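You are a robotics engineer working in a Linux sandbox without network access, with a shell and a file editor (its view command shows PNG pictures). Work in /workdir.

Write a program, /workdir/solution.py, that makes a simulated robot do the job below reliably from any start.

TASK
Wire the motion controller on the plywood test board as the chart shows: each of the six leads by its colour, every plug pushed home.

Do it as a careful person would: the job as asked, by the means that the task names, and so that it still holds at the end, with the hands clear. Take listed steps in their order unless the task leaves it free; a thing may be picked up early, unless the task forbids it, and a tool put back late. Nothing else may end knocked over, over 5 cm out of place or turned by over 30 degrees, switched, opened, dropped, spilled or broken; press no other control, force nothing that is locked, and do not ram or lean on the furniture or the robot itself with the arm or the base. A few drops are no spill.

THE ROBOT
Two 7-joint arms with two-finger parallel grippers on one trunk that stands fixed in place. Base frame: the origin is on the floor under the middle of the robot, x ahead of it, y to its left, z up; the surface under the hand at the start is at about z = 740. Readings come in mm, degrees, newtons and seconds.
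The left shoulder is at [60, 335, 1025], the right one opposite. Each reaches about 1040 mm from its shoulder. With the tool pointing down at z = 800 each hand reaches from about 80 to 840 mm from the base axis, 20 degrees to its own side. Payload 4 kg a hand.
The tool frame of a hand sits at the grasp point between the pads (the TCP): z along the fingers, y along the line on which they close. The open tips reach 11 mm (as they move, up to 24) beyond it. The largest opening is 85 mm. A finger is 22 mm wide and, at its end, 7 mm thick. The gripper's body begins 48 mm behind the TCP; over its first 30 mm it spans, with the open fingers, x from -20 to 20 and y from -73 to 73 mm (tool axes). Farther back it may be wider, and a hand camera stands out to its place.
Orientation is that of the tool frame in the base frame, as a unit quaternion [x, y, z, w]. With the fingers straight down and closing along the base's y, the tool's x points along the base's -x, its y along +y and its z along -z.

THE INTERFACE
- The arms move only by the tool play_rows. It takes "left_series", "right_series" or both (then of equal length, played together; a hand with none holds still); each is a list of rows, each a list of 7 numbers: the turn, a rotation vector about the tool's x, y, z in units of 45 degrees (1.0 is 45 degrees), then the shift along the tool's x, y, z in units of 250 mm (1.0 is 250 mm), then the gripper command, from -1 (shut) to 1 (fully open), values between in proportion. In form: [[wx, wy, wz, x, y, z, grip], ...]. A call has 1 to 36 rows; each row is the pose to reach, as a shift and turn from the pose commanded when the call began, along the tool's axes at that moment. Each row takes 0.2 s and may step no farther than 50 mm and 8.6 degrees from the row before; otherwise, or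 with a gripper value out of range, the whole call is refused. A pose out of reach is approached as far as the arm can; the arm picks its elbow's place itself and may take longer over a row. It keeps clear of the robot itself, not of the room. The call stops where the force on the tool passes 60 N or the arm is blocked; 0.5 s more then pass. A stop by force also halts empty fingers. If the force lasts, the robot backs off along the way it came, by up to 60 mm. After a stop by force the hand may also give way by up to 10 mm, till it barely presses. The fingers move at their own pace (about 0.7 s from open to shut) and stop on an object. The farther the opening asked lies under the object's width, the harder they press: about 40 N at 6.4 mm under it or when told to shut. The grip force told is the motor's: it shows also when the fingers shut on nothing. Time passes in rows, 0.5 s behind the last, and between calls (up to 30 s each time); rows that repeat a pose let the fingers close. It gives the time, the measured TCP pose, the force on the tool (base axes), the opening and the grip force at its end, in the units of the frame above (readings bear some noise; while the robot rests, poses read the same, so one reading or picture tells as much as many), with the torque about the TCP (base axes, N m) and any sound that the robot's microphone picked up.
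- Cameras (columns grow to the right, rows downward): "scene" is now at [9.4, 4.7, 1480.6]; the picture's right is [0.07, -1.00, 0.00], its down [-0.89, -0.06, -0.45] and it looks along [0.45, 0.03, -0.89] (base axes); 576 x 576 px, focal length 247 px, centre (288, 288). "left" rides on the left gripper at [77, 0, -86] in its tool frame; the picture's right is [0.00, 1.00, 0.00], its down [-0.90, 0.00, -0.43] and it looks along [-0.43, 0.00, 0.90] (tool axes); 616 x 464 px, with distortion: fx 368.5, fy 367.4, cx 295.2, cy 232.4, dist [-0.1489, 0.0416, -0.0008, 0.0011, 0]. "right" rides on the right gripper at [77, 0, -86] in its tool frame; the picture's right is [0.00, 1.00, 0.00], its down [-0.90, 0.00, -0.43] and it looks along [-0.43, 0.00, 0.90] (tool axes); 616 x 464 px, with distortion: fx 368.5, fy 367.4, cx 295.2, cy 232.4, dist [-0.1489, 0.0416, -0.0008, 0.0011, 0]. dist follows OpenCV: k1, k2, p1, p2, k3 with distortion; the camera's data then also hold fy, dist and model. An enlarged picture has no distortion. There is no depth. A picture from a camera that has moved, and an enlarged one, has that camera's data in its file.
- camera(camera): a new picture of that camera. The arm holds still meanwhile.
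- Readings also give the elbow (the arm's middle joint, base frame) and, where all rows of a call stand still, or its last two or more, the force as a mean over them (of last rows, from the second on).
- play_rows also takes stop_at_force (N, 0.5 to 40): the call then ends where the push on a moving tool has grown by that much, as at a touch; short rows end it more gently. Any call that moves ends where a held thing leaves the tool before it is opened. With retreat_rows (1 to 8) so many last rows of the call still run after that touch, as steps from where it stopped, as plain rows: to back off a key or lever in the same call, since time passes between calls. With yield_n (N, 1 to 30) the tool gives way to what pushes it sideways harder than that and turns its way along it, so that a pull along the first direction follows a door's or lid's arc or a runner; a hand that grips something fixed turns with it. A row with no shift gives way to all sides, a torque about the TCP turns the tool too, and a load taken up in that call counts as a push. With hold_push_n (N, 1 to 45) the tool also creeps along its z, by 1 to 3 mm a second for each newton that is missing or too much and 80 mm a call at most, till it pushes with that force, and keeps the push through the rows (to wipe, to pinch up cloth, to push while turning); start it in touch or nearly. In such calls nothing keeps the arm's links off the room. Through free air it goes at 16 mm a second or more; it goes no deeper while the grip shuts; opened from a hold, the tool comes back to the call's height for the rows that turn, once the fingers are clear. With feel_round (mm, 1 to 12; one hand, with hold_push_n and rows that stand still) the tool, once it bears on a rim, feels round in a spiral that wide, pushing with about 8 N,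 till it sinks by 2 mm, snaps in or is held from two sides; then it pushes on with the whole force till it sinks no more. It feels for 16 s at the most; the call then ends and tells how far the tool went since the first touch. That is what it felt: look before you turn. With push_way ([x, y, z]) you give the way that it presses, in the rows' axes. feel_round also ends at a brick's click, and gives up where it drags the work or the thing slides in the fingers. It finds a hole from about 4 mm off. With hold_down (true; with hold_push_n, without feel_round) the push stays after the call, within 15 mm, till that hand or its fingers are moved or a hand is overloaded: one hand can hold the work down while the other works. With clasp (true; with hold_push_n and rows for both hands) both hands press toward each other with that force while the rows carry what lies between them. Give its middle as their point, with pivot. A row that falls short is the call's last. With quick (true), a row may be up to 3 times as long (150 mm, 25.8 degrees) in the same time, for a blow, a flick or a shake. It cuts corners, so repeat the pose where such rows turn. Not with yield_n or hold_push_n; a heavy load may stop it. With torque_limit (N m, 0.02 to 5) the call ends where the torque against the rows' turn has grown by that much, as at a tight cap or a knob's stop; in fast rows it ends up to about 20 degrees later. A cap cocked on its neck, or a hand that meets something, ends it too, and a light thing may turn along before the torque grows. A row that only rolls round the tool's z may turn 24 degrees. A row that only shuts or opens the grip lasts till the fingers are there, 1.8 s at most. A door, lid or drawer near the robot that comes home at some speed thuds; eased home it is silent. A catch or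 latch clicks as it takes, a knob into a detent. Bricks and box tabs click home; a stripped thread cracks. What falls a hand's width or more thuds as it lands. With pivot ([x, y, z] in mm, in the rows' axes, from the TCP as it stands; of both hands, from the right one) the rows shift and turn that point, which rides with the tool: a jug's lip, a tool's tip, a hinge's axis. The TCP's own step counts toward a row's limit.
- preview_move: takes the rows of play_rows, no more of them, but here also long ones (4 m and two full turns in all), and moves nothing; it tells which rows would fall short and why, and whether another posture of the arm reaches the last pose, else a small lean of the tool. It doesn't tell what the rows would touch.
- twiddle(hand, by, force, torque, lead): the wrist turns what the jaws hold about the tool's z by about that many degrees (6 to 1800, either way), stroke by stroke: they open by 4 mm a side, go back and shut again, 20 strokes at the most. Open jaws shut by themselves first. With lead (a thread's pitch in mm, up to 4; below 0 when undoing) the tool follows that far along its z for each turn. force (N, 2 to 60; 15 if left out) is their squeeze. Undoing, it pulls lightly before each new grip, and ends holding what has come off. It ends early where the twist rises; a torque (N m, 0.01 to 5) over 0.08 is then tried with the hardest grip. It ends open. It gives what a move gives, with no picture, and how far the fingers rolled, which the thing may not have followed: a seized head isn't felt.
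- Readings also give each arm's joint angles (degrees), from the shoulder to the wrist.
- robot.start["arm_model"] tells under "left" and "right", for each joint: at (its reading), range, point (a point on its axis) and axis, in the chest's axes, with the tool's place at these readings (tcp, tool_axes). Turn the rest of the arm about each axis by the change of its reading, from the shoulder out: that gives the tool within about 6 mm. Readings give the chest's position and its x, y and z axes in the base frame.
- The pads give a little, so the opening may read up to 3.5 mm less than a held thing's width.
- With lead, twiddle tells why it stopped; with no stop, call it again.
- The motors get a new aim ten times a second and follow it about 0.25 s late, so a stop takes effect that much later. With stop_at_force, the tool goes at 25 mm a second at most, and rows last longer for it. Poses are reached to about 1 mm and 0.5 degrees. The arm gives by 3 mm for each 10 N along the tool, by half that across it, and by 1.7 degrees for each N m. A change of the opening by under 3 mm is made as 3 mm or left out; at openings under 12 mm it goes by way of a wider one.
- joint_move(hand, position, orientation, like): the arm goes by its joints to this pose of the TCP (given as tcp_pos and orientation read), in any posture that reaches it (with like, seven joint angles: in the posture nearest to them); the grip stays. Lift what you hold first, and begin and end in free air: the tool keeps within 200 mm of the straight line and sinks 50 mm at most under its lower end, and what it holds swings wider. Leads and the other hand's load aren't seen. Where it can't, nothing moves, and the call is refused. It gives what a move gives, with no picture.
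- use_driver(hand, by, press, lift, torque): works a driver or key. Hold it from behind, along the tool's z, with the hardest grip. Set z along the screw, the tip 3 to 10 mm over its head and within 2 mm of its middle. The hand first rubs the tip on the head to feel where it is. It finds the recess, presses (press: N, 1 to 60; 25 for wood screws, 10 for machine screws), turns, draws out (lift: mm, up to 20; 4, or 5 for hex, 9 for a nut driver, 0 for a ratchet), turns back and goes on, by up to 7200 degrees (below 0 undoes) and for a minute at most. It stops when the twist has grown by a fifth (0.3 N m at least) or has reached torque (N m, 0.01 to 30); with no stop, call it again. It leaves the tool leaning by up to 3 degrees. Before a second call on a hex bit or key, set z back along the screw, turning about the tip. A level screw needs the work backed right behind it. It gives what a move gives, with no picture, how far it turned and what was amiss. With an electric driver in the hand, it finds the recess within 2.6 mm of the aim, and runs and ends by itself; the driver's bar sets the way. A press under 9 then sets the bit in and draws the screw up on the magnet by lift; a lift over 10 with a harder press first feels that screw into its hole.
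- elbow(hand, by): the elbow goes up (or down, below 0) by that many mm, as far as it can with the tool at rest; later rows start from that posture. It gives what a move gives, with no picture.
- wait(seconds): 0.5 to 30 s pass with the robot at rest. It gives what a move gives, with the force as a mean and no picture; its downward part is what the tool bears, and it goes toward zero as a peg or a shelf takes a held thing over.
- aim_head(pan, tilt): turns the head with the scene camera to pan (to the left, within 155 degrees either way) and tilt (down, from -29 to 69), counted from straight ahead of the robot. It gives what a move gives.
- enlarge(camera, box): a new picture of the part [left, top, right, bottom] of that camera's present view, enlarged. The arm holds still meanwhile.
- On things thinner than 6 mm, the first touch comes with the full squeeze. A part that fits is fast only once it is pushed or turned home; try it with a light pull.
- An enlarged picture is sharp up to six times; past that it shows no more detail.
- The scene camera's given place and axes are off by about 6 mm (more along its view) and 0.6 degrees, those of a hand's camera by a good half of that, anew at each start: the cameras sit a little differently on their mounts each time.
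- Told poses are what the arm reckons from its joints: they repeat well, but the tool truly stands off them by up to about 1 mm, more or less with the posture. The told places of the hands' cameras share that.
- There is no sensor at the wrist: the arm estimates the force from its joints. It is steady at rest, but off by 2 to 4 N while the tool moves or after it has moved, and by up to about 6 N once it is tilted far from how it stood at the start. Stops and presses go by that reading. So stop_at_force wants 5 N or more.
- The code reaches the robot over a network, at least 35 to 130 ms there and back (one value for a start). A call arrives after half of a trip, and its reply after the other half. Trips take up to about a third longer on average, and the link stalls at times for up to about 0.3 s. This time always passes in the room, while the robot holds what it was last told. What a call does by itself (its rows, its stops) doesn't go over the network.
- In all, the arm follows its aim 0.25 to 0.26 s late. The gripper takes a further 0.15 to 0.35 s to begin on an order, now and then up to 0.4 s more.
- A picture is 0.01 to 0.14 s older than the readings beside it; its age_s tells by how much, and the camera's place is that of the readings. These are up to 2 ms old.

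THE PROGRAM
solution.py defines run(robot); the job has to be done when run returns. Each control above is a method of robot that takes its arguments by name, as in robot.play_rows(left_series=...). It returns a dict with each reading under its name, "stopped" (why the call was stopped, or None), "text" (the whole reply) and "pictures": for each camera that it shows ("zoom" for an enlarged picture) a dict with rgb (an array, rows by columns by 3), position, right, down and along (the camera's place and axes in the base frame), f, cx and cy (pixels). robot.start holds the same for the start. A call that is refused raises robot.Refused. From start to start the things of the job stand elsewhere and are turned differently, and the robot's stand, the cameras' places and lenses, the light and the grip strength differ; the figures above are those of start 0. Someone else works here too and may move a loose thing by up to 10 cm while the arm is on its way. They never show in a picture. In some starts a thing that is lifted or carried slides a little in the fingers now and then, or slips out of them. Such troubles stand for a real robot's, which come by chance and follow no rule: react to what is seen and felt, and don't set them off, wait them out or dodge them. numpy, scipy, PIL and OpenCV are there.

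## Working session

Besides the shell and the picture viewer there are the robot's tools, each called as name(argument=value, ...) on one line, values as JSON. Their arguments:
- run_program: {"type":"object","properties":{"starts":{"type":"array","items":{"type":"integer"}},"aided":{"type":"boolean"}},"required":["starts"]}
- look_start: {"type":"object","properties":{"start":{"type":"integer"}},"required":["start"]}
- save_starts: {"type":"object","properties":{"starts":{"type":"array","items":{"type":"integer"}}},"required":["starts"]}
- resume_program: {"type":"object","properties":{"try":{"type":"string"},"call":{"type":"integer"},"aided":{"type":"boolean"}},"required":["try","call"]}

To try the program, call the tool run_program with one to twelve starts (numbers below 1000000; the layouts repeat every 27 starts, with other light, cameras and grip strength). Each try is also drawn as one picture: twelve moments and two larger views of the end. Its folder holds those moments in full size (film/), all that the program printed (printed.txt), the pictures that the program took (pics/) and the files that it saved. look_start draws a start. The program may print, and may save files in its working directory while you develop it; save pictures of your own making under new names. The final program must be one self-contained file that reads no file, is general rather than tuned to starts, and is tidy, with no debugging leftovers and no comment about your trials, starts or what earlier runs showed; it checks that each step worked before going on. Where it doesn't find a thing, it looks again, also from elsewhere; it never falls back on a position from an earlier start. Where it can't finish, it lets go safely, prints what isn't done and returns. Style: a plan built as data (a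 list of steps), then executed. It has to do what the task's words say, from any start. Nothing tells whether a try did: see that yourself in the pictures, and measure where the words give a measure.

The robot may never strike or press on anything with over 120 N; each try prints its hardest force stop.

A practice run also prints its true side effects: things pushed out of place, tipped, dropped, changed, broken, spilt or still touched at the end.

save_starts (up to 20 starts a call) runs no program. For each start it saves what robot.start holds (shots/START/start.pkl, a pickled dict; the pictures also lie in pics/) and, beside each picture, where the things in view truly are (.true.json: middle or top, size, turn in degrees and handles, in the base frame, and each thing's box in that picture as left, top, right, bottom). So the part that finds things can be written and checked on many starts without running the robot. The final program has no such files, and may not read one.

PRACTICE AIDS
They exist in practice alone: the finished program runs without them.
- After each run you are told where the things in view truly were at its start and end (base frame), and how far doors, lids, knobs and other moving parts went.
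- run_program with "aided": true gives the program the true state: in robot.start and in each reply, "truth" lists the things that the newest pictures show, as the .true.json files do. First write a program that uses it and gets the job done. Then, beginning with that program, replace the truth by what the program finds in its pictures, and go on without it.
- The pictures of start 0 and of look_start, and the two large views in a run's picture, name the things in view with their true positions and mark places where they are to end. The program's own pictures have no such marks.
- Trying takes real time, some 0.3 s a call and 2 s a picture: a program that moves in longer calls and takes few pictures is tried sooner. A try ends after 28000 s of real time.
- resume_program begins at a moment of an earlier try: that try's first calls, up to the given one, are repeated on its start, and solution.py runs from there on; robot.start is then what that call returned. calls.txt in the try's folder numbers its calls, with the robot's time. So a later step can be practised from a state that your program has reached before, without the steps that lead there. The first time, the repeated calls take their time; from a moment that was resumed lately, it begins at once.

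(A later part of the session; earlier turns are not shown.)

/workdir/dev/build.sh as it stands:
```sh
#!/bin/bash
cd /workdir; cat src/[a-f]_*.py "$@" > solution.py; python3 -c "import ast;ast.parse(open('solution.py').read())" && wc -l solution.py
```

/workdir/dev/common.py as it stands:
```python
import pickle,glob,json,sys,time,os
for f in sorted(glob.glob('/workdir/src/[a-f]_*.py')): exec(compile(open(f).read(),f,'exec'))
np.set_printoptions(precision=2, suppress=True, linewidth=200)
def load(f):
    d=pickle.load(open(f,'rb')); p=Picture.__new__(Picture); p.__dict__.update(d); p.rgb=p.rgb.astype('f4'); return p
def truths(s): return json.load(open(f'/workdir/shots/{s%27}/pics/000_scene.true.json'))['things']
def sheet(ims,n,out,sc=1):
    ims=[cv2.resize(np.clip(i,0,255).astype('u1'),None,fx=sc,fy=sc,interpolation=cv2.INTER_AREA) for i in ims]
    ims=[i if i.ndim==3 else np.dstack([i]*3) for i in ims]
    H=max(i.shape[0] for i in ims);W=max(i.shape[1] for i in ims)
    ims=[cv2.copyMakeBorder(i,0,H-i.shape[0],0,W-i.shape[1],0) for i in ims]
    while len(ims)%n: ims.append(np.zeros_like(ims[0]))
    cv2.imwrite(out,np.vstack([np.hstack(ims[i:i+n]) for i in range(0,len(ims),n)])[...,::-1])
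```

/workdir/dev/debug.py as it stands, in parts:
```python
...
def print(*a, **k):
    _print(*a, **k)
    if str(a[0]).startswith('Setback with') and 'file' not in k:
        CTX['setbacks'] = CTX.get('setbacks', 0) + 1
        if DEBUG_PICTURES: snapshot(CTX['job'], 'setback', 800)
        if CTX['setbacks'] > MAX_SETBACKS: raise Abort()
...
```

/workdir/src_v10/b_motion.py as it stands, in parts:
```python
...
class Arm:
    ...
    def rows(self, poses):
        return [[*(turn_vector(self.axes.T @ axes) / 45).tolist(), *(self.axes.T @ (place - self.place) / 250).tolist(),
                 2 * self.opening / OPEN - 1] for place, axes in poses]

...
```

View /tmp/a.png

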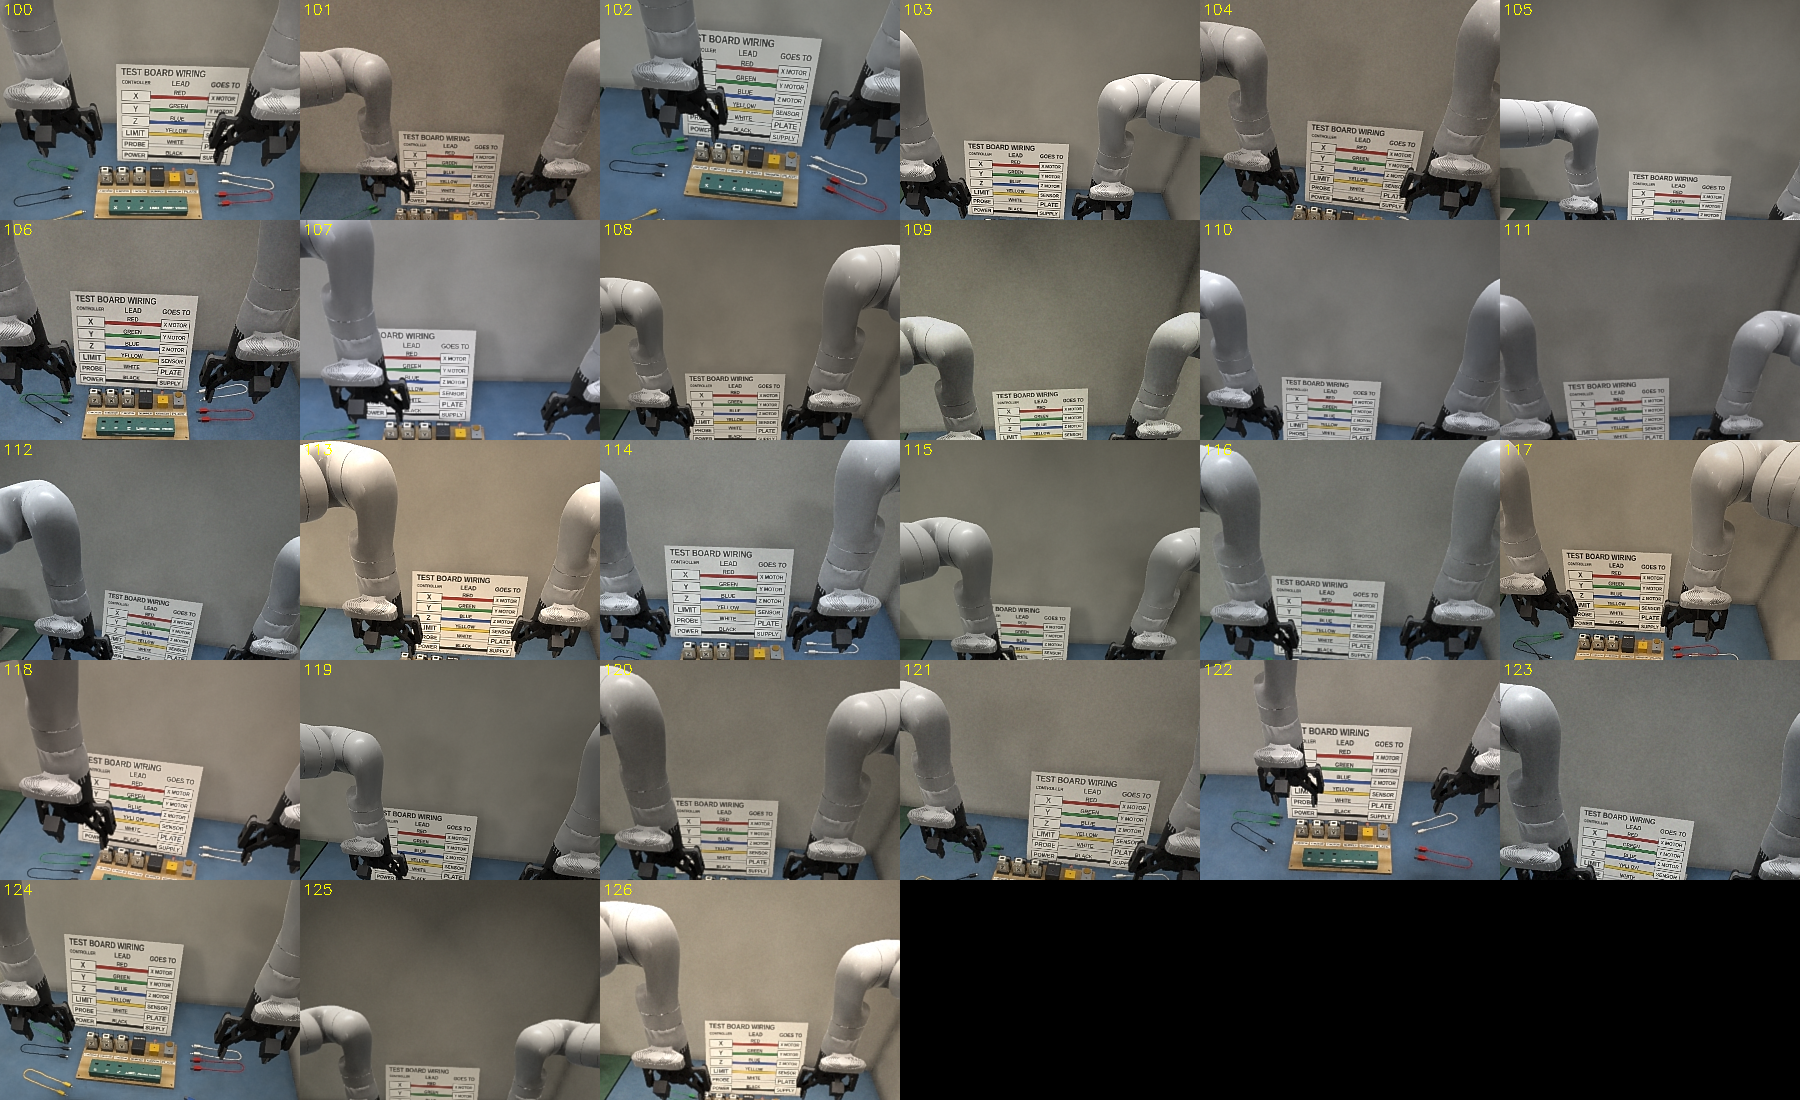

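```bash
cd /workdir && sed -i -E 's/\btrials\b/guesses/g; s/\btrial\b/guess/g' src/*.py && dev/build.sh && awk 'length>130' solution.py | wc -l && python3 dev/q11.py | tail -2 && cp solution.py solution_v11.py && rm -rf src_v11 && cp -r src src_v11 && tail -25 solution.py
```

```text
1597 solution.py
0
035_start107 32 False [(0.93, [100.0, -310.0], [0.0, 0.0]), (0.93, [140.0, -308.0], [0.0, 0.0])]
035_start107 33 True [(0.95, [91.0, -313.0], [0.0, 0.0]), (0.95, [132.0, -311.0], [0.0, 0.0])]
def carry_out(job, stage):
    """Take the steps of a stage, as often as it needs; tells whether they were done."""
    for _ in range(ATTEMPTS):
        if stage.lead and job.is_wired(stage.lead):
            return True
        try:
            for step, *arguments in stage.steps:
                getattr(job, step)(*arguments)
            return True
        except Setback as setback:
            print(f'Setback with {stage.name}: {setback}.')
    return False


def run(robot):
    job = Job(robot)
    for stage in PLAN:
        if not carry_out(job, stage):
            if stage is SETTING_UP:
                break
            if stage.lead:
                carry_out(job, stage._replace(steps=[('give_up', stage.lead)]))
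    for stage in WIRING:
        if not job.is_wired(stage.lead):
            print(f'Not done: {stage.name}.')
```

run_program(starts=[200,201,202,203,204,205,206,207,208,209], aided=false)

```text
start 200: the program ran to its end; ended at 1041 s after 604 calls; force stops 0; side effects: none; picture: runs/046_start200/film.png
truly, at the start (base frame, mm): red lead middle [572.0, -267.0, 743.0]; red plug middle [579.0, -163.0, 747.0], turned -102.0 degrees; red plug middle [618.0, -173.0, 747.0], turned -95.0 degrees; green lead middle [703.0, 454.0, 743.0]; green plug middle [676.0, 353.0, 747.0], turned -89.0 degrees; green plug middle [716.0, 350.0, 747.0], turned -86.0 degrees; blue lead middle [437.0, -198.0, 743.0]; blue plug middle [395.0, -102.0, 747.0], turned -74.0 degrees; blue plug middle [434.0, -93.0, 747.0], turned -67.0 degrees; yellow lead middle [444.0, 454.0, 743.0]; yellow plug middle [470.0, 351.0, 746.0], turned -60.0 degrees; yellow plug middle [506.0, 368.0, 746.0], turned -51.0 degrees; white lead middle [666.0, -230.0, 743.0]; white plug middle [685.0, -127.0, 746.0], turned -110.0 degrees; white plug middle [723.0, -142.0, 746.0], turned -95.0 degrees; black lead middle [587.0, 491.0, 743.0]
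truly, at the end (base frame, mm): red lead middle [625.0, 169.0, 837.0]; red plug middle [560.0, 230.0, 793.0], turned 90.0 degrees; red plug middle [670.0, 213.0, 823.0], turned -90.0 degrees; green lead middle [618.0, 192.0, 891.0]; green plug middle [670.0, 155.0, 823.0], turned 90.0 degrees; green plug middle [560.0, 188.0, 793.0], turned -90.0 degrees; blue lead middle [652.0, 174.0, 850.0]; blue plug middle [559.0, 146.0, 793.0], turned 90.0 degrees; blue plug middle [670.0, 271.0, 823.0], turned -90.0 degrees; yellow lead middle [642.0, 120.0, 820.0]; yellow plug middle [668.0, 33.0, 791.0], turned 119.0 degrees; yellow plug middle [560.0, 104.0, 793.0], turned -91.0 degrees; white lead middle [608.0, -16.0, 799.0]; white plug middle [560.0, 62.0, 793.0], turned 90.0 degrees; white plug middle [664.0, -23.0, 785.0], turned -60.0 degrees; black lead middle [569.0, 84.0, 835.0]

start 201: the program ran to its end; ended at 1398 s after 762 calls; force stops 0; side effects: none; picture: runs/046_start201/film.png
truly, at the start (base frame, mm): red lead middle [628.0, -246.0, 743.0]; red plug middle [648.0, -143.0, 747.0], turned -108.0 degrees; red plug middle [685.0, -158.0, 747.0], turned -101.0 degrees; green lead middle [767.0, 497.0, 743.0]; green plug middle [736.0, 397.0, 747.0], turned -91.0 degrees; green plug middle [775.0, 393.0, 747.0], turned -88.0 degrees; blue lead middle [499.0, -161.0, 743.0]; blue plug middle [457.0, -65.0, 747.0], turned -74.0 degrees; blue plug middle [496.0, -56.0, 747.0], turned -67.0 degrees; yellow lead middle [600.0, 466.0, 743.0]; yellow plug middle [563.0, 368.0, 746.0], turned -96.0 degrees; yellow plug middle [602.0, 361.0, 746.0], turned -86.0 degrees; white lead middle [778.0, -209.0, 743.0]; white plug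 middle [772.0, -104.0, 746.0], turned -97.0 degrees; white plug middle [812.0, -110.0, 746.0], turned -81.0 degrees; black lead middle [704.0, 508.0, 743.0]
truly, at the end (base frame, mm): red lead middle [678.0, 173.0, 828.0]; red plug middle [610.0, 230.0, 793.0], turned 89.0 degrees; red plug middle [720.0, 213.0, 823.0], turned -91.0 degrees; green lead middle [671.0, 199.0, 890.0]; green plug middle [720.0, 155.0, 823.0], turned 89.0 degrees; green plug middle [610.0, 188.0, 793.0], turned -90.0 degrees; blue lead middle [702.0, 176.0, 840.0]; blue plug middle [610.0, 146.0, 793.0], turned 90.0 degrees; blue plug middle [720.0, 271.0, 823.0], turned -90.0 degrees; yellow lead middle [643.0, 32.0, 821.0]; yellow plug middle [610.0, 104.0, 793.0], turned 91.0 degrees; white lead middle [659.0, -18.0, 791.0]; white plug middle [610.0, 62.0, 793.0], turned 88.0 degrees; black lead middle [678.0, 53.0, 883.0]; black plug middle [609.0, 20.0, 795.0], turned -91.0 degrees
Setback with the yellow lead from LIMIT to SENSOR: stopped in row 7 (left hand): the held thing left the tool; the commanded pose is now the measured one.
Setback with the yellow lead from LIMIT to SENSOR: stopped in row 9 (right hand): the held thing left the tool; the commanded pose is now the measured one.
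Setback with the blue lead from Z to Z MOTOR: stopped in row 10 (right hand): the held thing left the tool; the commanded pose is now the measured one.
Setback with the blue lead from Z to Z MOTOR: stopped in row 7 (right hand): the held thing left the tool; the commanded pose is now the measured one.

start 202: the program ran to its end; ended at 1291 s after 714 calls; force stops 0; side effects: none; picture: runs/046_start202/film.png
truly, at the start (base frame, mm): red lead middle [640.0, -254.0, 743.0]; red plug middle [627.0, -150.0, 747.0], turned -90.0 degrees; red plug middle [667.0, -152.0, 747.0], turned -84.0 degrees; green lead middle [819.0, 429.0, 743.0]; green plug middle [801.0, 326.0, 747.0], turned -83.0 degrees; green plug middle [841.0, 327.0, 747.0], turned -81.0 degrees; blue lead middle [405.0, -210.0, 743.0]; blue plug middle [442.0, -111.0, 747.0], turned -118.0 degrees; blue plug middle [476.0, -132.0, 747.0], turned -111.0 degrees; yellow lead middle [602.0, 500.0, 745.0]; yellow plug middle [540.0, 414.0, 747.0], turned -114.0 degrees; yellow plug middle [580.0, 396.0, 747.0], turned -114.0 degrees; white lead middle [775.0, -243.0, 743.0]; white plug middle [731.0, -148.0, 746.0], turned -75.0 degrees; white plug middle [770.0, -138.0, 746.0], turned -59.0 degrees; black lead middle [615.0, 456.0, 743.0]
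truly, at the end (base frame, mm): red lead middle [677.0, 171.0, 828.0]; red plug middle [610.0, 230.0, 793.0], turned 90.0 degrees; green lead middle [668.0, 191.0, 891.0]; green plug middle [720.0, 155.0, 823.0], turned 90.0 degrees; green plug middle [610.0, 188.0, 793.0], turned -90.0 degrees; blue lead middle [704.0, 174.0, 843.0]; blue plug middle [610.0, 146.0, 793.0], turned 90.0 degrees; blue plug middle [720.0, 271.0, 823.0], turned -90.0 degrees; yellow lead middle [653.0, 36.0, 823.0]; yellow plug middle [610.0, 104.0, 793.0], turned -90.0 degrees; white lead middle [659.0, -15.0, 794.0]; white plug middle [610.0, 62.0, 793.0], turned 89.0 degrees; black lead middle [683.0, 49.0, 881.0]; black plug middle [610.0, 20.0, 795.0], turned -90.0 degrees
Setback with the yellow lead from LIMIT to SENSOR: stopped in row 10 (right hand): the held thing left the tool; the commanded pose is now the measured one.

start 203: the program ran to its end; ended at 1098 s after 576 calls; force stops 0; side effects: none; picture: runs/046_start203/film.png
truly, at the start (base frame, mm): red lead middle [587.0, -363.0, 743.0]; red plug middle [586.0, -258.0, 747.0], turned -97.0 degrees; red plug middle [625.0, -265.0, 747.0], turned -90.0 degrees; green lead middle [755.0, 387.0, 743.0]; green plug middle [719.0, 289.0, 747.0], turned -94.0 degrees; green plug middle [758.0, 282.0, 747.0], turned -91.0 degrees; blue lead middle [438.0, -304.0, 743.0]; blue plug middle [430.0, -200.0, 747.0], turned -93.0 degrees; blue plug middle [470.0, -204.0, 747.0], turned -86.0 degrees; yellow lead middle [364.0, 352.0, 743.0]; yellow plug middle [384.0, 249.0, 746.0], turned -64.0 degrees; yellow plug middle [421.0, 264.0, 746.0], turned -54.0 degrees; white lead middle [771.0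, -351.0, 743.0]; white plug middle [709.0, -266.0, 746.0], turned -64.0 degrees; white plug middle [745.0, -249.0, 746.0], turned -48.0 degrees; black lead middle [670.0, 383.0, 743.0]
truly, at the end (base frame, mm): red lead middle [626.0, 70.0, 837.0]; red plug middle [560.0, 130.0, 793.0], turned 89.0 degrees; red plug middle [670.0, 113.0, 823.0], turned -89.0 degrees; green lead middle [621.0, 99.0, 890.0]; green plug middle [670.0, 55.0, 823.0], turned 90.0 degrees; green plug middle [560.0, 88.0, 793.0], turned -90.0 degrees; blue lead middle [652.0, 73.0, 848.0]; blue plug middle [560.0, 46.0, 793.0], turned 91.0 degrees; blue plug middle [670.0, 171.0, 823.0], turned -90.0 degrees; yellow lead middle [642.0, 20.0, 821.0]; yellow plug middle [560.0, 4.0, 793.0], turned -90.0 degrees; white lead middle [609.0, -115.0, 797.0]; white plug middle [560.0, -38.0, 793.0], turned 91.0 degrees; black lead middle [569.0, -17.0, 836.0]; black plug middle [560.0, -80.0, 795.0], turned -90.0 degrees; skull half middle [390.0, 720.0, 763.0], turned 0.0 degrees

start 204: the program ran to its end; ended at 1059 s after 574 calls; force stops 0; side effects: none; picture: runs/046_start204/film.png
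truly, at the start (base frame, mm): red lead middle [654.0, -226.0, 743.0]; red plug middle [642.0, -122.0, 747.0], turned -91.0 degrees; red plug middle [681.0, -125.0, 747.0], turned -84.0 degrees; green lead middle [753.0, 452.0, 743.0]; green plug middle [724.0, 351.0, 747.0], turned -89.0 degrees; green plug middle [764.0, 348.0, 747.0], turned -87.0 degrees; blue lead middle [515.0, -236.0, 743.0]; blue plug middle [485.0, -135.0, 747.0], turned -81.0 degrees; blue plug middle [525.0, -132.0, 747.0], turned -74.0 degrees; yellow lead middle [524.0, 350.0, 743.0]; yellow plug middle [483.0, 253.0, 746.0], turned -98.0 degrees; yellow plug middle [522.0, 244.0, 746.0], turned -88.0 degrees; white lead middle [719.0, -249.0, 743.0]; white plug middle [715.0, -144.0, 746.0], turned -98.0 degrees; white plug middle [755.0, -150.0, 746.0], turned -82.0 degrees; black lead middle [658.0, 493.0, 743.0]
truly, at the end (base frame, mm): red lead middle [675.0, 169.0, 837.0]; green lead middle [667.0, 184.0, 891.0]; green plug middle [720.0, 155.0, 823.0], turned 90.0 degrees; green plug middle [610.0, 188.0, 793.0], turned -90.0 degrees; blue lead middle [702.0, 174.0, 849.0]; yellow lead middle [691.0, 120.0, 821.0]; yellow plug middle [610.0, 104.0, 793.0], turned -91.0 degrees; white lead middle [657.0, -17.0, 799.0]; white plug middle [610.0, 62.0, 793.0], turned 90.0 degrees; black lead middle [683.0, 47.0, 881.0]; black plug middle [610.0, 20.0, 795.0], turned -91.0 degrees

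start 205: the program ran to its end; ended at 1106 s after 614 calls; force stops 0; side effects: none; picture: runs/046_start205/film.png
truly, at the start (base frame, mm): red lead middle [693.0, -234.0, 743.0]; red plug middle [666.0, -133.0, 747.0], turned -83.0 degrees; red plug middle [706.0, -130.0, 747.0], turned -76.0 degrees; green lead middle [804.0, 490.0, 743.0]; green plug middle [741.0, 406.0, 747.0], turned -110.0 degrees; green plug middle [777.0, 389.0, 747.0], turned -108.0 degrees; blue lead middle [457.0, -198.0, 743.0]; blue plug middle [482.0, -96.0, 747.0], turned -111.0 degrees; blue plug middle [519.0, -113.0, 747.0], turned -105.0 degrees; yellow lead middle [546.0, 425.0, 743.0]; yellow plug middle [492.0, 334.0, 746.0], turned -105.0 degrees; yellow plug middle [530.0, 321.0, 746.0], turned -96.0 degrees; white lead middle [756.0, -232.0, 743.0]; white plug middle [739.0, -129.0, 746.0], turned -91.0 degrees; white plug middle [779.0, -130.0, 746.0], turned -75.0 degrees; black lead middle [685.0, 477.0, 743.0]
truly, at the end (base frame, mm): red lead middle [676.0, 168.0, 837.0]; green lead middle [667.0, 182.0, 891.0]; green plug middle [720.0, 155.0, 823.0], turned 89.0 degrees; green plug middle [610.0, 188.0, 793.0], turned -90.0 degrees; blue lead middle [702.0, 173.0, 849.0]; yellow lead middle [692.0, 119.0, 820.0]; yellow plug middle [610.0, 104.0, 793.0], turned -90.0 degrees; white lead middle [659.0, -16.0, 800.0]; white plug middle [610.0, 62.0, 793.0], turned 90.0 degrees; black lead middle [682.0, 51.0, 882.0]; black plug middle [610.0, 20.0, 795.0], turned -90.0 degrees
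Setback with the yellow lead from LIMIT to SENSOR: the plug has slid in the right hand.

start 206: the program ran to its end; ended at 1107 s after 595 calls; force stops 0; side effects: none; picture: runs/046_start206/film.png
truly, at the start (base frame, mm): red lead middle [660.0, -300.0, 743.0]; red plug middle [638.0, -197.0, 747.0], turned -85.0 degrees; red plug middle [678.0, -196.0, 747.0], turned -78.0 degrees; green lead middle [805.0, 405.0, 743.0]; green plug middle [727.0, 335.0, 747.0], turned -121.0 degrees; green plug middle [759.0, 311.0, 747.0], turned -119.0 degrees; blue lead middle [538.0, -214.0, 743.0]; blue plug middle [479.0, -128.0, 747.0], turned -63.0 degrees; blue plug middle [515.0, -112.0, 747.0], turned -56.0 degrees; yellow lead middle [491.0, 243.0, 743.0]; yellow plug middle [474.0, 139.0, 746.0], turned -84.0 degrees; yellow plug middle [514.0, 140.0, 746.0], turned -74.0 degrees; white lead middle [756.0, -374.0, 743.0]; white plug middle [711.0, -279.0, 746.0], turned -75.0 degrees; white plug middle [750.0, -269.0, 746.0], turned -59.0 degrees; black lead middle [685.0, 412.0, 743.0]
truly, at the end (base frame, mm): red lead middle [677.0, 69.0, 835.0]; red plug middle [611.0, 130.0, 793.0], turned 90.0 degrees; green lead middle [669.0, 94.0, 890.0]; green plug middle [720.0, 55.0, 823.0], turned 90.0 degrees; green plug middle [610.0, 88.0, 793.0], turned -90.0 degrees; blue lead middle [704.0, 75.0, 849.0]; blue plug middle [610.0, 46.0, 793.0], turned 90.0 degrees; blue plug middle [720.0, 171.0, 823.0], turned -90.0 degrees; yellow lead middle [692.0, 19.0, 817.0]; yellow plug middle [610.0, 4.0, 793.0], turned -90.0 degrees; white lead middle [659.0, -115.0, 797.0]; white plug middle [610.0, -38.0, 793.0], turned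 90.0 degrees; black lead middle [689.0, -54.0, 879.0]; black plug middle [611.0, -80.0, 795.0], turned -92.0 degrees; skull half middle [440.0, 720.0, 763.0], turned 0.0 degrees; tall rib middle [440.0, 756.0, 798.0], turned -90.0 degrees

start 207: the program ran to its end; ended at 1428 s after 768 calls; force stops 0; side effects: none; picture: runs/046_start207/film.png
truly, at the start (base frame, mm): red lead middle [628.0, -285.0, 743.0]; red plug middle [644.0, -181.0, 747.0], turned -106.0 degrees; red plug middle [681.0, -194.0, 747.0], turned -99.0 degrees; green lead middle [776.0, 399.0, 743.0]; green plug middle [727.0, 306.0, 747.0], turned -101.0 degrees; green plug middle [765.0, 295.0, 747.0], turned -99.0 degrees; blue lead middle [495.0, -240.0, 743.0]; blue plug middle [462.0, -140.0, 747.0], turned -79.0 degrees; blue plug middle [502.0, -135.0, 747.0], turned -73.0 degrees; yellow lead middle [534.0, 405.0, 743.0]; yellow plug middle [464.0, 326.0, 746.0], turned -116.0 degrees; yellow plug middle [498.0, 305.0, 746.0], turned -107.0 degrees; white lead middle [696.0, -268.0, 743.0]; white plug middle [730.0, -168.0, 746.0], turned -119.0 degrees; white plug middle [765.0, -188.0, 746.0], turned -103.0 degrees; black lead middle [658.0, 438.0, 743.0]
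truly, at the end (base frame, mm): red lead middle [676.0, 119.0, 835.0]; red plug middle [610.0, 180.0, 793.0], turned 90.0 degrees; green lead middle [667.0, 137.0, 890.0]; green plug middle [720.0, 105.0, 823.0], turned 89.0 degrees; green plug middle [610.0, 138.0, 793.0], turned -90.0 degrees; blue lead middle [703.0, 125.0, 848.0]; blue plug middle [610.0, 96.0, 793.0], turned 90.0 degrees; blue plug middle [720.0, 222.0, 823.0], turned -90.0 degrees; yellow lead middle [693.0, 69.0, 819.0]; yellow plug middle [610.0, 54.0, 793.0], turned -90.0 degrees; white lead middle [659.0, -61.0, 793.0]; white plug middle [610.0, 12.0, 793.0], turned 90.0 degrees; black lead middle [663.0, -16.0, 816.0]; black plug middle [611.0, -30.0, 795.0], turned -90.0 degrees
Setback with the yellow lead from LIMIT to SENSOR: the plug has slid in the right hand.
Setback with the black lead from POWER to SUPPLY: stopped in row 9 (right hand): the held thing left the tool; the commanded pose is now the measured one.
Setback with the red lead from X to X MOTOR: stopped in row 9 (right hand): the held thing left the tool; the commanded pose is now the measured one.

start 208: the program ran to its end; ended at 1084 s after 577 calls; force stops 0; side effects: none; picture: runs/046_start208/film.png
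truly, at the start (base frame, mm): red lead middle [612.0, -386.0, 743.0]; red plug middle [579.0, -287.0, 747.0], turned -65.0 degrees; red plug middle [618.0, -282.0, 747.0], turned -85.0 degrees; green lead middle [747.0, 356.0, 743.0]; green plug middle [695.0, 265.0, 747.0], turned -103.0 degrees; green plug middle [733.0, 253.0, 747.0], turned -100.0 degrees; blue lead middle [465.0, -356.0, 743.0]; blue plug middle [416.0, -263.0, 747.0], turned -70.0 degrees; blue plug middle [455.0, -252.0, 747.0], turned -63.0 degrees; yellow lead middle [485.0, 296.0, 743.0]; yellow plug middle [498.0, 191.0, 746.0], turned -68.0 degrees; yellow plug middle [536.0, 203.0, 746.0], turned -58.0 degrees; white lead middle [677.0, -404.0, 743.0]; white plug middle [676.0, -299.0, 746.0], turned -97.0 degrees; white plug middle [713.0, -306.0, 746.0], turned -92.0 degrees; black lead middle [598.0, 362.0, 743.0]
truly, at the end (base frame, mm): red lead middle [607.0, 102.0, 881.0]; red plug middle [670.0, 63.0, 823.0], turned -90.0 degrees; red plug middle [560.0, 80.0, 793.0], turned 90.0 degrees; green lead middle [616.0, 32.0, 894.0]; green plug middle [670.0, 5.0, 823.0], turned 90.0 degrees; green plug middle [560.0, 38.0, 793.0], turned -90.0 degrees; blue lead middle [586.0, 67.0, 887.0]; blue plug middle [670.0, 121.0, 823.0], turned -90.0 degrees; blue plug middle [559.0, -4.0, 793.0], turned 90.0 degrees; yellow lead middle [580.0, -81.0, 811.0]; yellow plug middle [560.0, -46.0, 793.0], turned -91.0 degrees; white lead middle [610.0, -123.0, 790.0]; white plug middle [560.0, -88.0, 793.0], turned 91.0 degrees; white plug middle [664.0, -173.0, 785.0], turned -62.0 degrees; black lead middle [631.0, -98.0, 882.0]; black plug middle [559.0, -130.0, 795.0], turned -91.0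 degrees

start 209: the program ran to its end; ended at 1040 s after 573 calls; force stops 0; side effects: none; picture: runs/046_start209/film.png
truly, at the start (base frame, mm): red lead middle [599.0, -313.0, 743.0]; red plug middle [596.0, -209.0, 747.0], turned -99.0 degrees; red plug middle [638.0, -214.0, 747.0], turned -74.0 degrees; green lead middle [679.0, 389.0, 745.0]; green plug middle [724.0, 293.0, 747.0], turned -23.0 degrees; green plug middle [746.0, 314.0, 747.0], turned 23.0 degrees; blue lead middle [546.0, -303.0, 745.0]; blue plug middle [476.0, -230.0, 747.0], turned 30.0 degrees; blue plug middle [507.0, -201.0, 747.0], turned -19.0 degrees; yellow lead middle [415.0, 325.0, 743.0]; yellow plug middle [445.0, 224.0, 746.0], turned -59.0 degrees; yellow plug middle [480.0, 242.0, 746.0], turned -49.0 degrees; white lead middle [715.0, -360.0, 743.0]; white plug middle [686.0, -259.0, 746.0], turned -84.0 degrees; white plug middle [726.0, -255.0, 746.0], turned -68.0 degrees; black lead middle [633.0, 374.0, 743.0]
truly, at the end (base frame, mm): red lead middle [624.0, 70.0, 835.0]; red plug middle [561.0, 130.0, 793.0], turned 90.0 degrees; red plug middle [670.0, 113.0, 823.0], turned -90.0 degrees; green lead middle [606.0, 35.0, 870.0]; green plug middle [670.0, 55.0, 823.0], turned 90.0 degrees; green plug middle [560.0, 88.0, 793.0], turned -90.0 degrees; blue lead middle [630.0, 76.0, 839.0]; blue plug middle [560.0, 46.0, 793.0], turned 90.0 degrees; blue plug middle [670.0, 171.0, 823.0], turned -90.0 degrees; yellow lead middle [642.0, 19.0, 817.0]; yellow plug middle [560.0, 4.0, 793.0], turned -91.0 degrees; white lead middle [608.0, -116.0, 800.0]; white plug middle [560.0, -38.0, 793.0], turned 89.0 degrees; black lead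 middle [569.0, -16.0, 836.0]; black plug middle [560.0, -80.0, 795.0], turned -90.0 degrees; skull half middle [390.0, 720.0, 763.0], turned 0.0 degrees
Setback with the green lead from Y to Y MOTOR: stopped in row 9 (left hand): the held thing left the tool; the commanded pose is now the measured one.
```

```bash
cd /workdir; ls runs/046_start204 runs/046_start204/film; ls runs/046_start204/pics | tail -12; python3 -c "
import cv2,glob
for f in sorted(glob.glob('runs/046_start204/film/*')): print(f, cv2.imread(f).shape if f.endswith('png') or f.endswith('jpg') else '')
"; tail -30 runs/046_start204/calls.txt | cut -c1-220; for s in 200 201 202 203 204 205 206 207 208 209; do echo $s $(grep -c -i snap runs/046_start$s/calls.txt); done
```

```text
runs/046_start204:
calls.txt
film
film.png
pics
printed.txt
solution.py

runs/046_start204/film:
00_0s.png
01_35s.png
02_71s.png
03_115s.png
04_165s.png
05_253s.png
06_323s.png
07_451s.png
08_627s.png
09_778s.png
10_912s.png
11_1059s.png
618_zoom.json
618_zoom.png
619_zoom.json
619_zoom.png
621_zoom.json
621_zoom.png
622_zoom.json
622_zoom.png
624_zoom.json
624_zoom.png
625_zoom.json
625_zoom.png
runs/046_start204/film/00_0s.png (400, 640, 3)
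runs/046_start204/film/01_35s.png (400, 640, 3)
runs/046_start204/film/02_71s.png (400, 640, 3)
runs/046_start204/film/03_115s.png (400, 640, 3)
runs/046_start204/film/04_165s.png (400, 640, 3)
runs/046_start204/film/05_253s.png (400, 640, 3)
runs/046_start204/film/06_323s.png (400, 640, 3)
runs/046_start204/film/07_451s.png (400, 640, 3)
runs/046_start204/film/08_627s.png (400, 640, 3)
runs/046_start204/film/09_778s.png (400, 640, 3)
runs/046_start204/film/10_912s.png (400, 640, 3)
runs/046_start204/film/11_1059s.png (400, 640, 3)
545 1024.3 s play_rows
546 1026.5 s play_rows
547 1026.6 s enlarge
548 1028.5 s play_rows
549 1028.5 s enlarge
550 1031.6 s play_rows
551 1042.2 s play_rows
552 1043.6 s play_rows
553 1045.4 s play_rows
554 1047.0 s play_rows
555 1047.1 s enlarge
556 1047.2 s enlarge
557 1048.1 s play_rows
558 1048.2 s enlarge
559 1048.3 s enlarge
560 1049.6 s play_rows
561 1049.7 s enlarge
562 1049.8 s enlarge
563 1051.0 s play_rows
564 1051.1 s enlarge
565 1051.3 s enlarge
566 1052.1 s play_rows
567 1052.2 s enlarge
568 1052.4 s enlarge
569 1053.4 s play_rows
570 1053.5 s enlarge
571 1053.6 s enlarge
572 1054.9 s play_rows
573 1058.3 s play_rows
574 1059.4 s joint_move
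200 0
201 0
202 0
203 0
204 0
205 0
206 0
207 0
208 0
209 0
```

View /workdir/runs/046_start204/film.png

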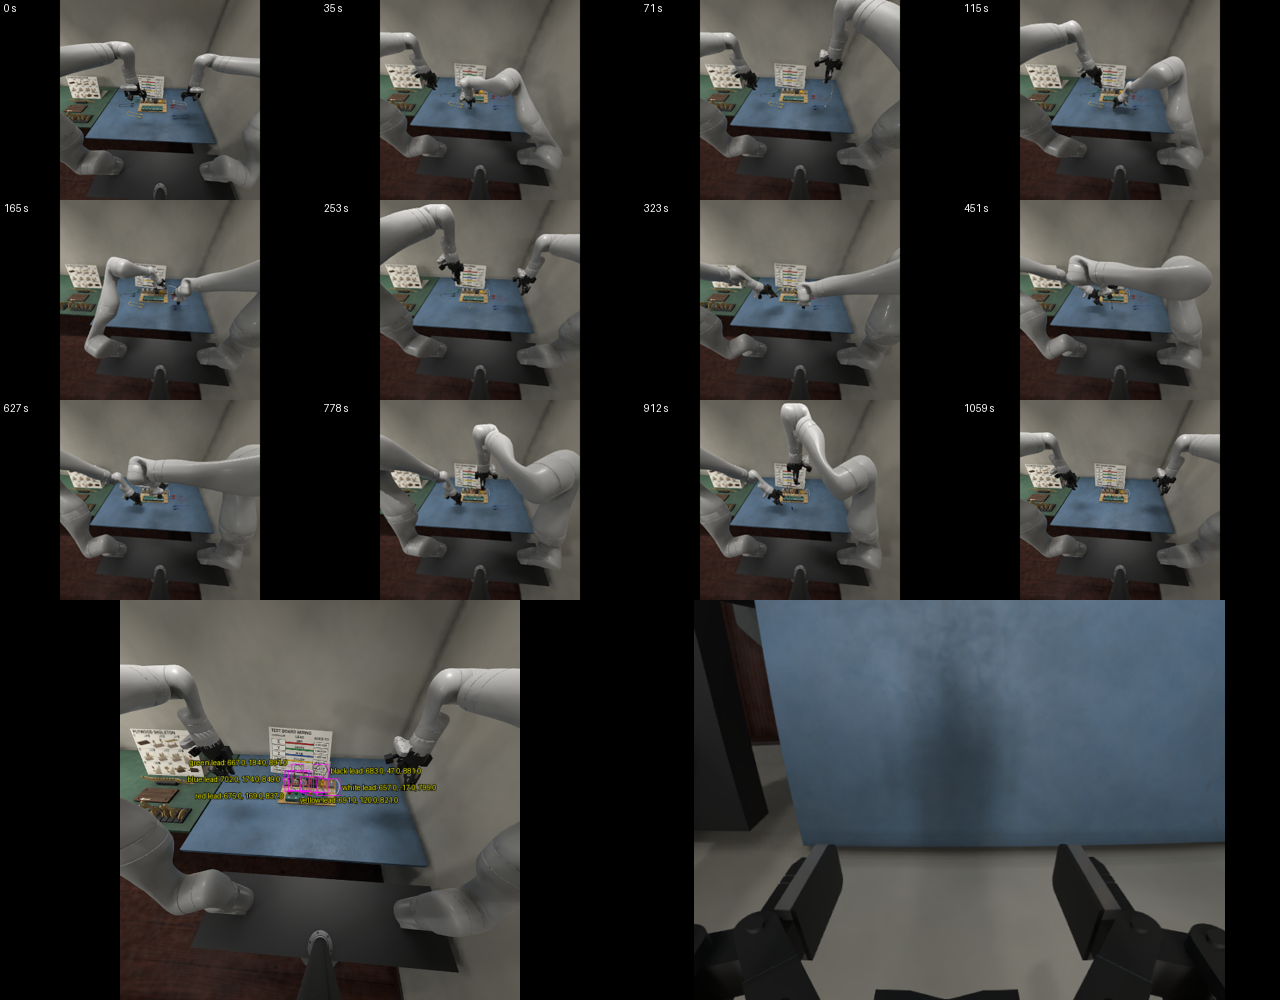

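```bash
cd /workdir && cat > dev/ends.py <<'EOF'
import cv2,glob,sys,json,numpy as np
run=sys.argv[1]; rows=[]
names=['Z','Z MOTOR','X','X MOTOR','Y','Y MOTOR','POWER','SUPPLY','LIMIT','SENSOR','PLATE','PROBE']
for s in sys.argv[2:]:
    fs=sorted(glob.glob(f'runs/{run}_start{s}/pics/*_zoom.png'),key=lambda f:int(f.split('/')[-1].split('_')[0]))[-12:]
    ims=[]
    for f,n in zip(fs,names):
        im=cv2.imread(f); h,w=im.shape[:2]; im=im[:, (w-h)//2+40:(w+h)//2-40]; im=cv2.resize(im,(160,193),interpolation=cv2.INTER_AREA)
        cv2.putText(im,f'{s} {n}',(2,12),0,0.42,(0,255,255),1); ims.append(im)
    rows.append(np.hstack(ims))
cv2.imwrite('/tmp/a.png',np.vstack(rows))
EOF
python3 dev/ends.py 046 200 201 202 203 204; cp /tmp/a.png /tmp/b.png; python3 dev/ends.py 046 205 206 207 208 209
```

```text
(no output)
```

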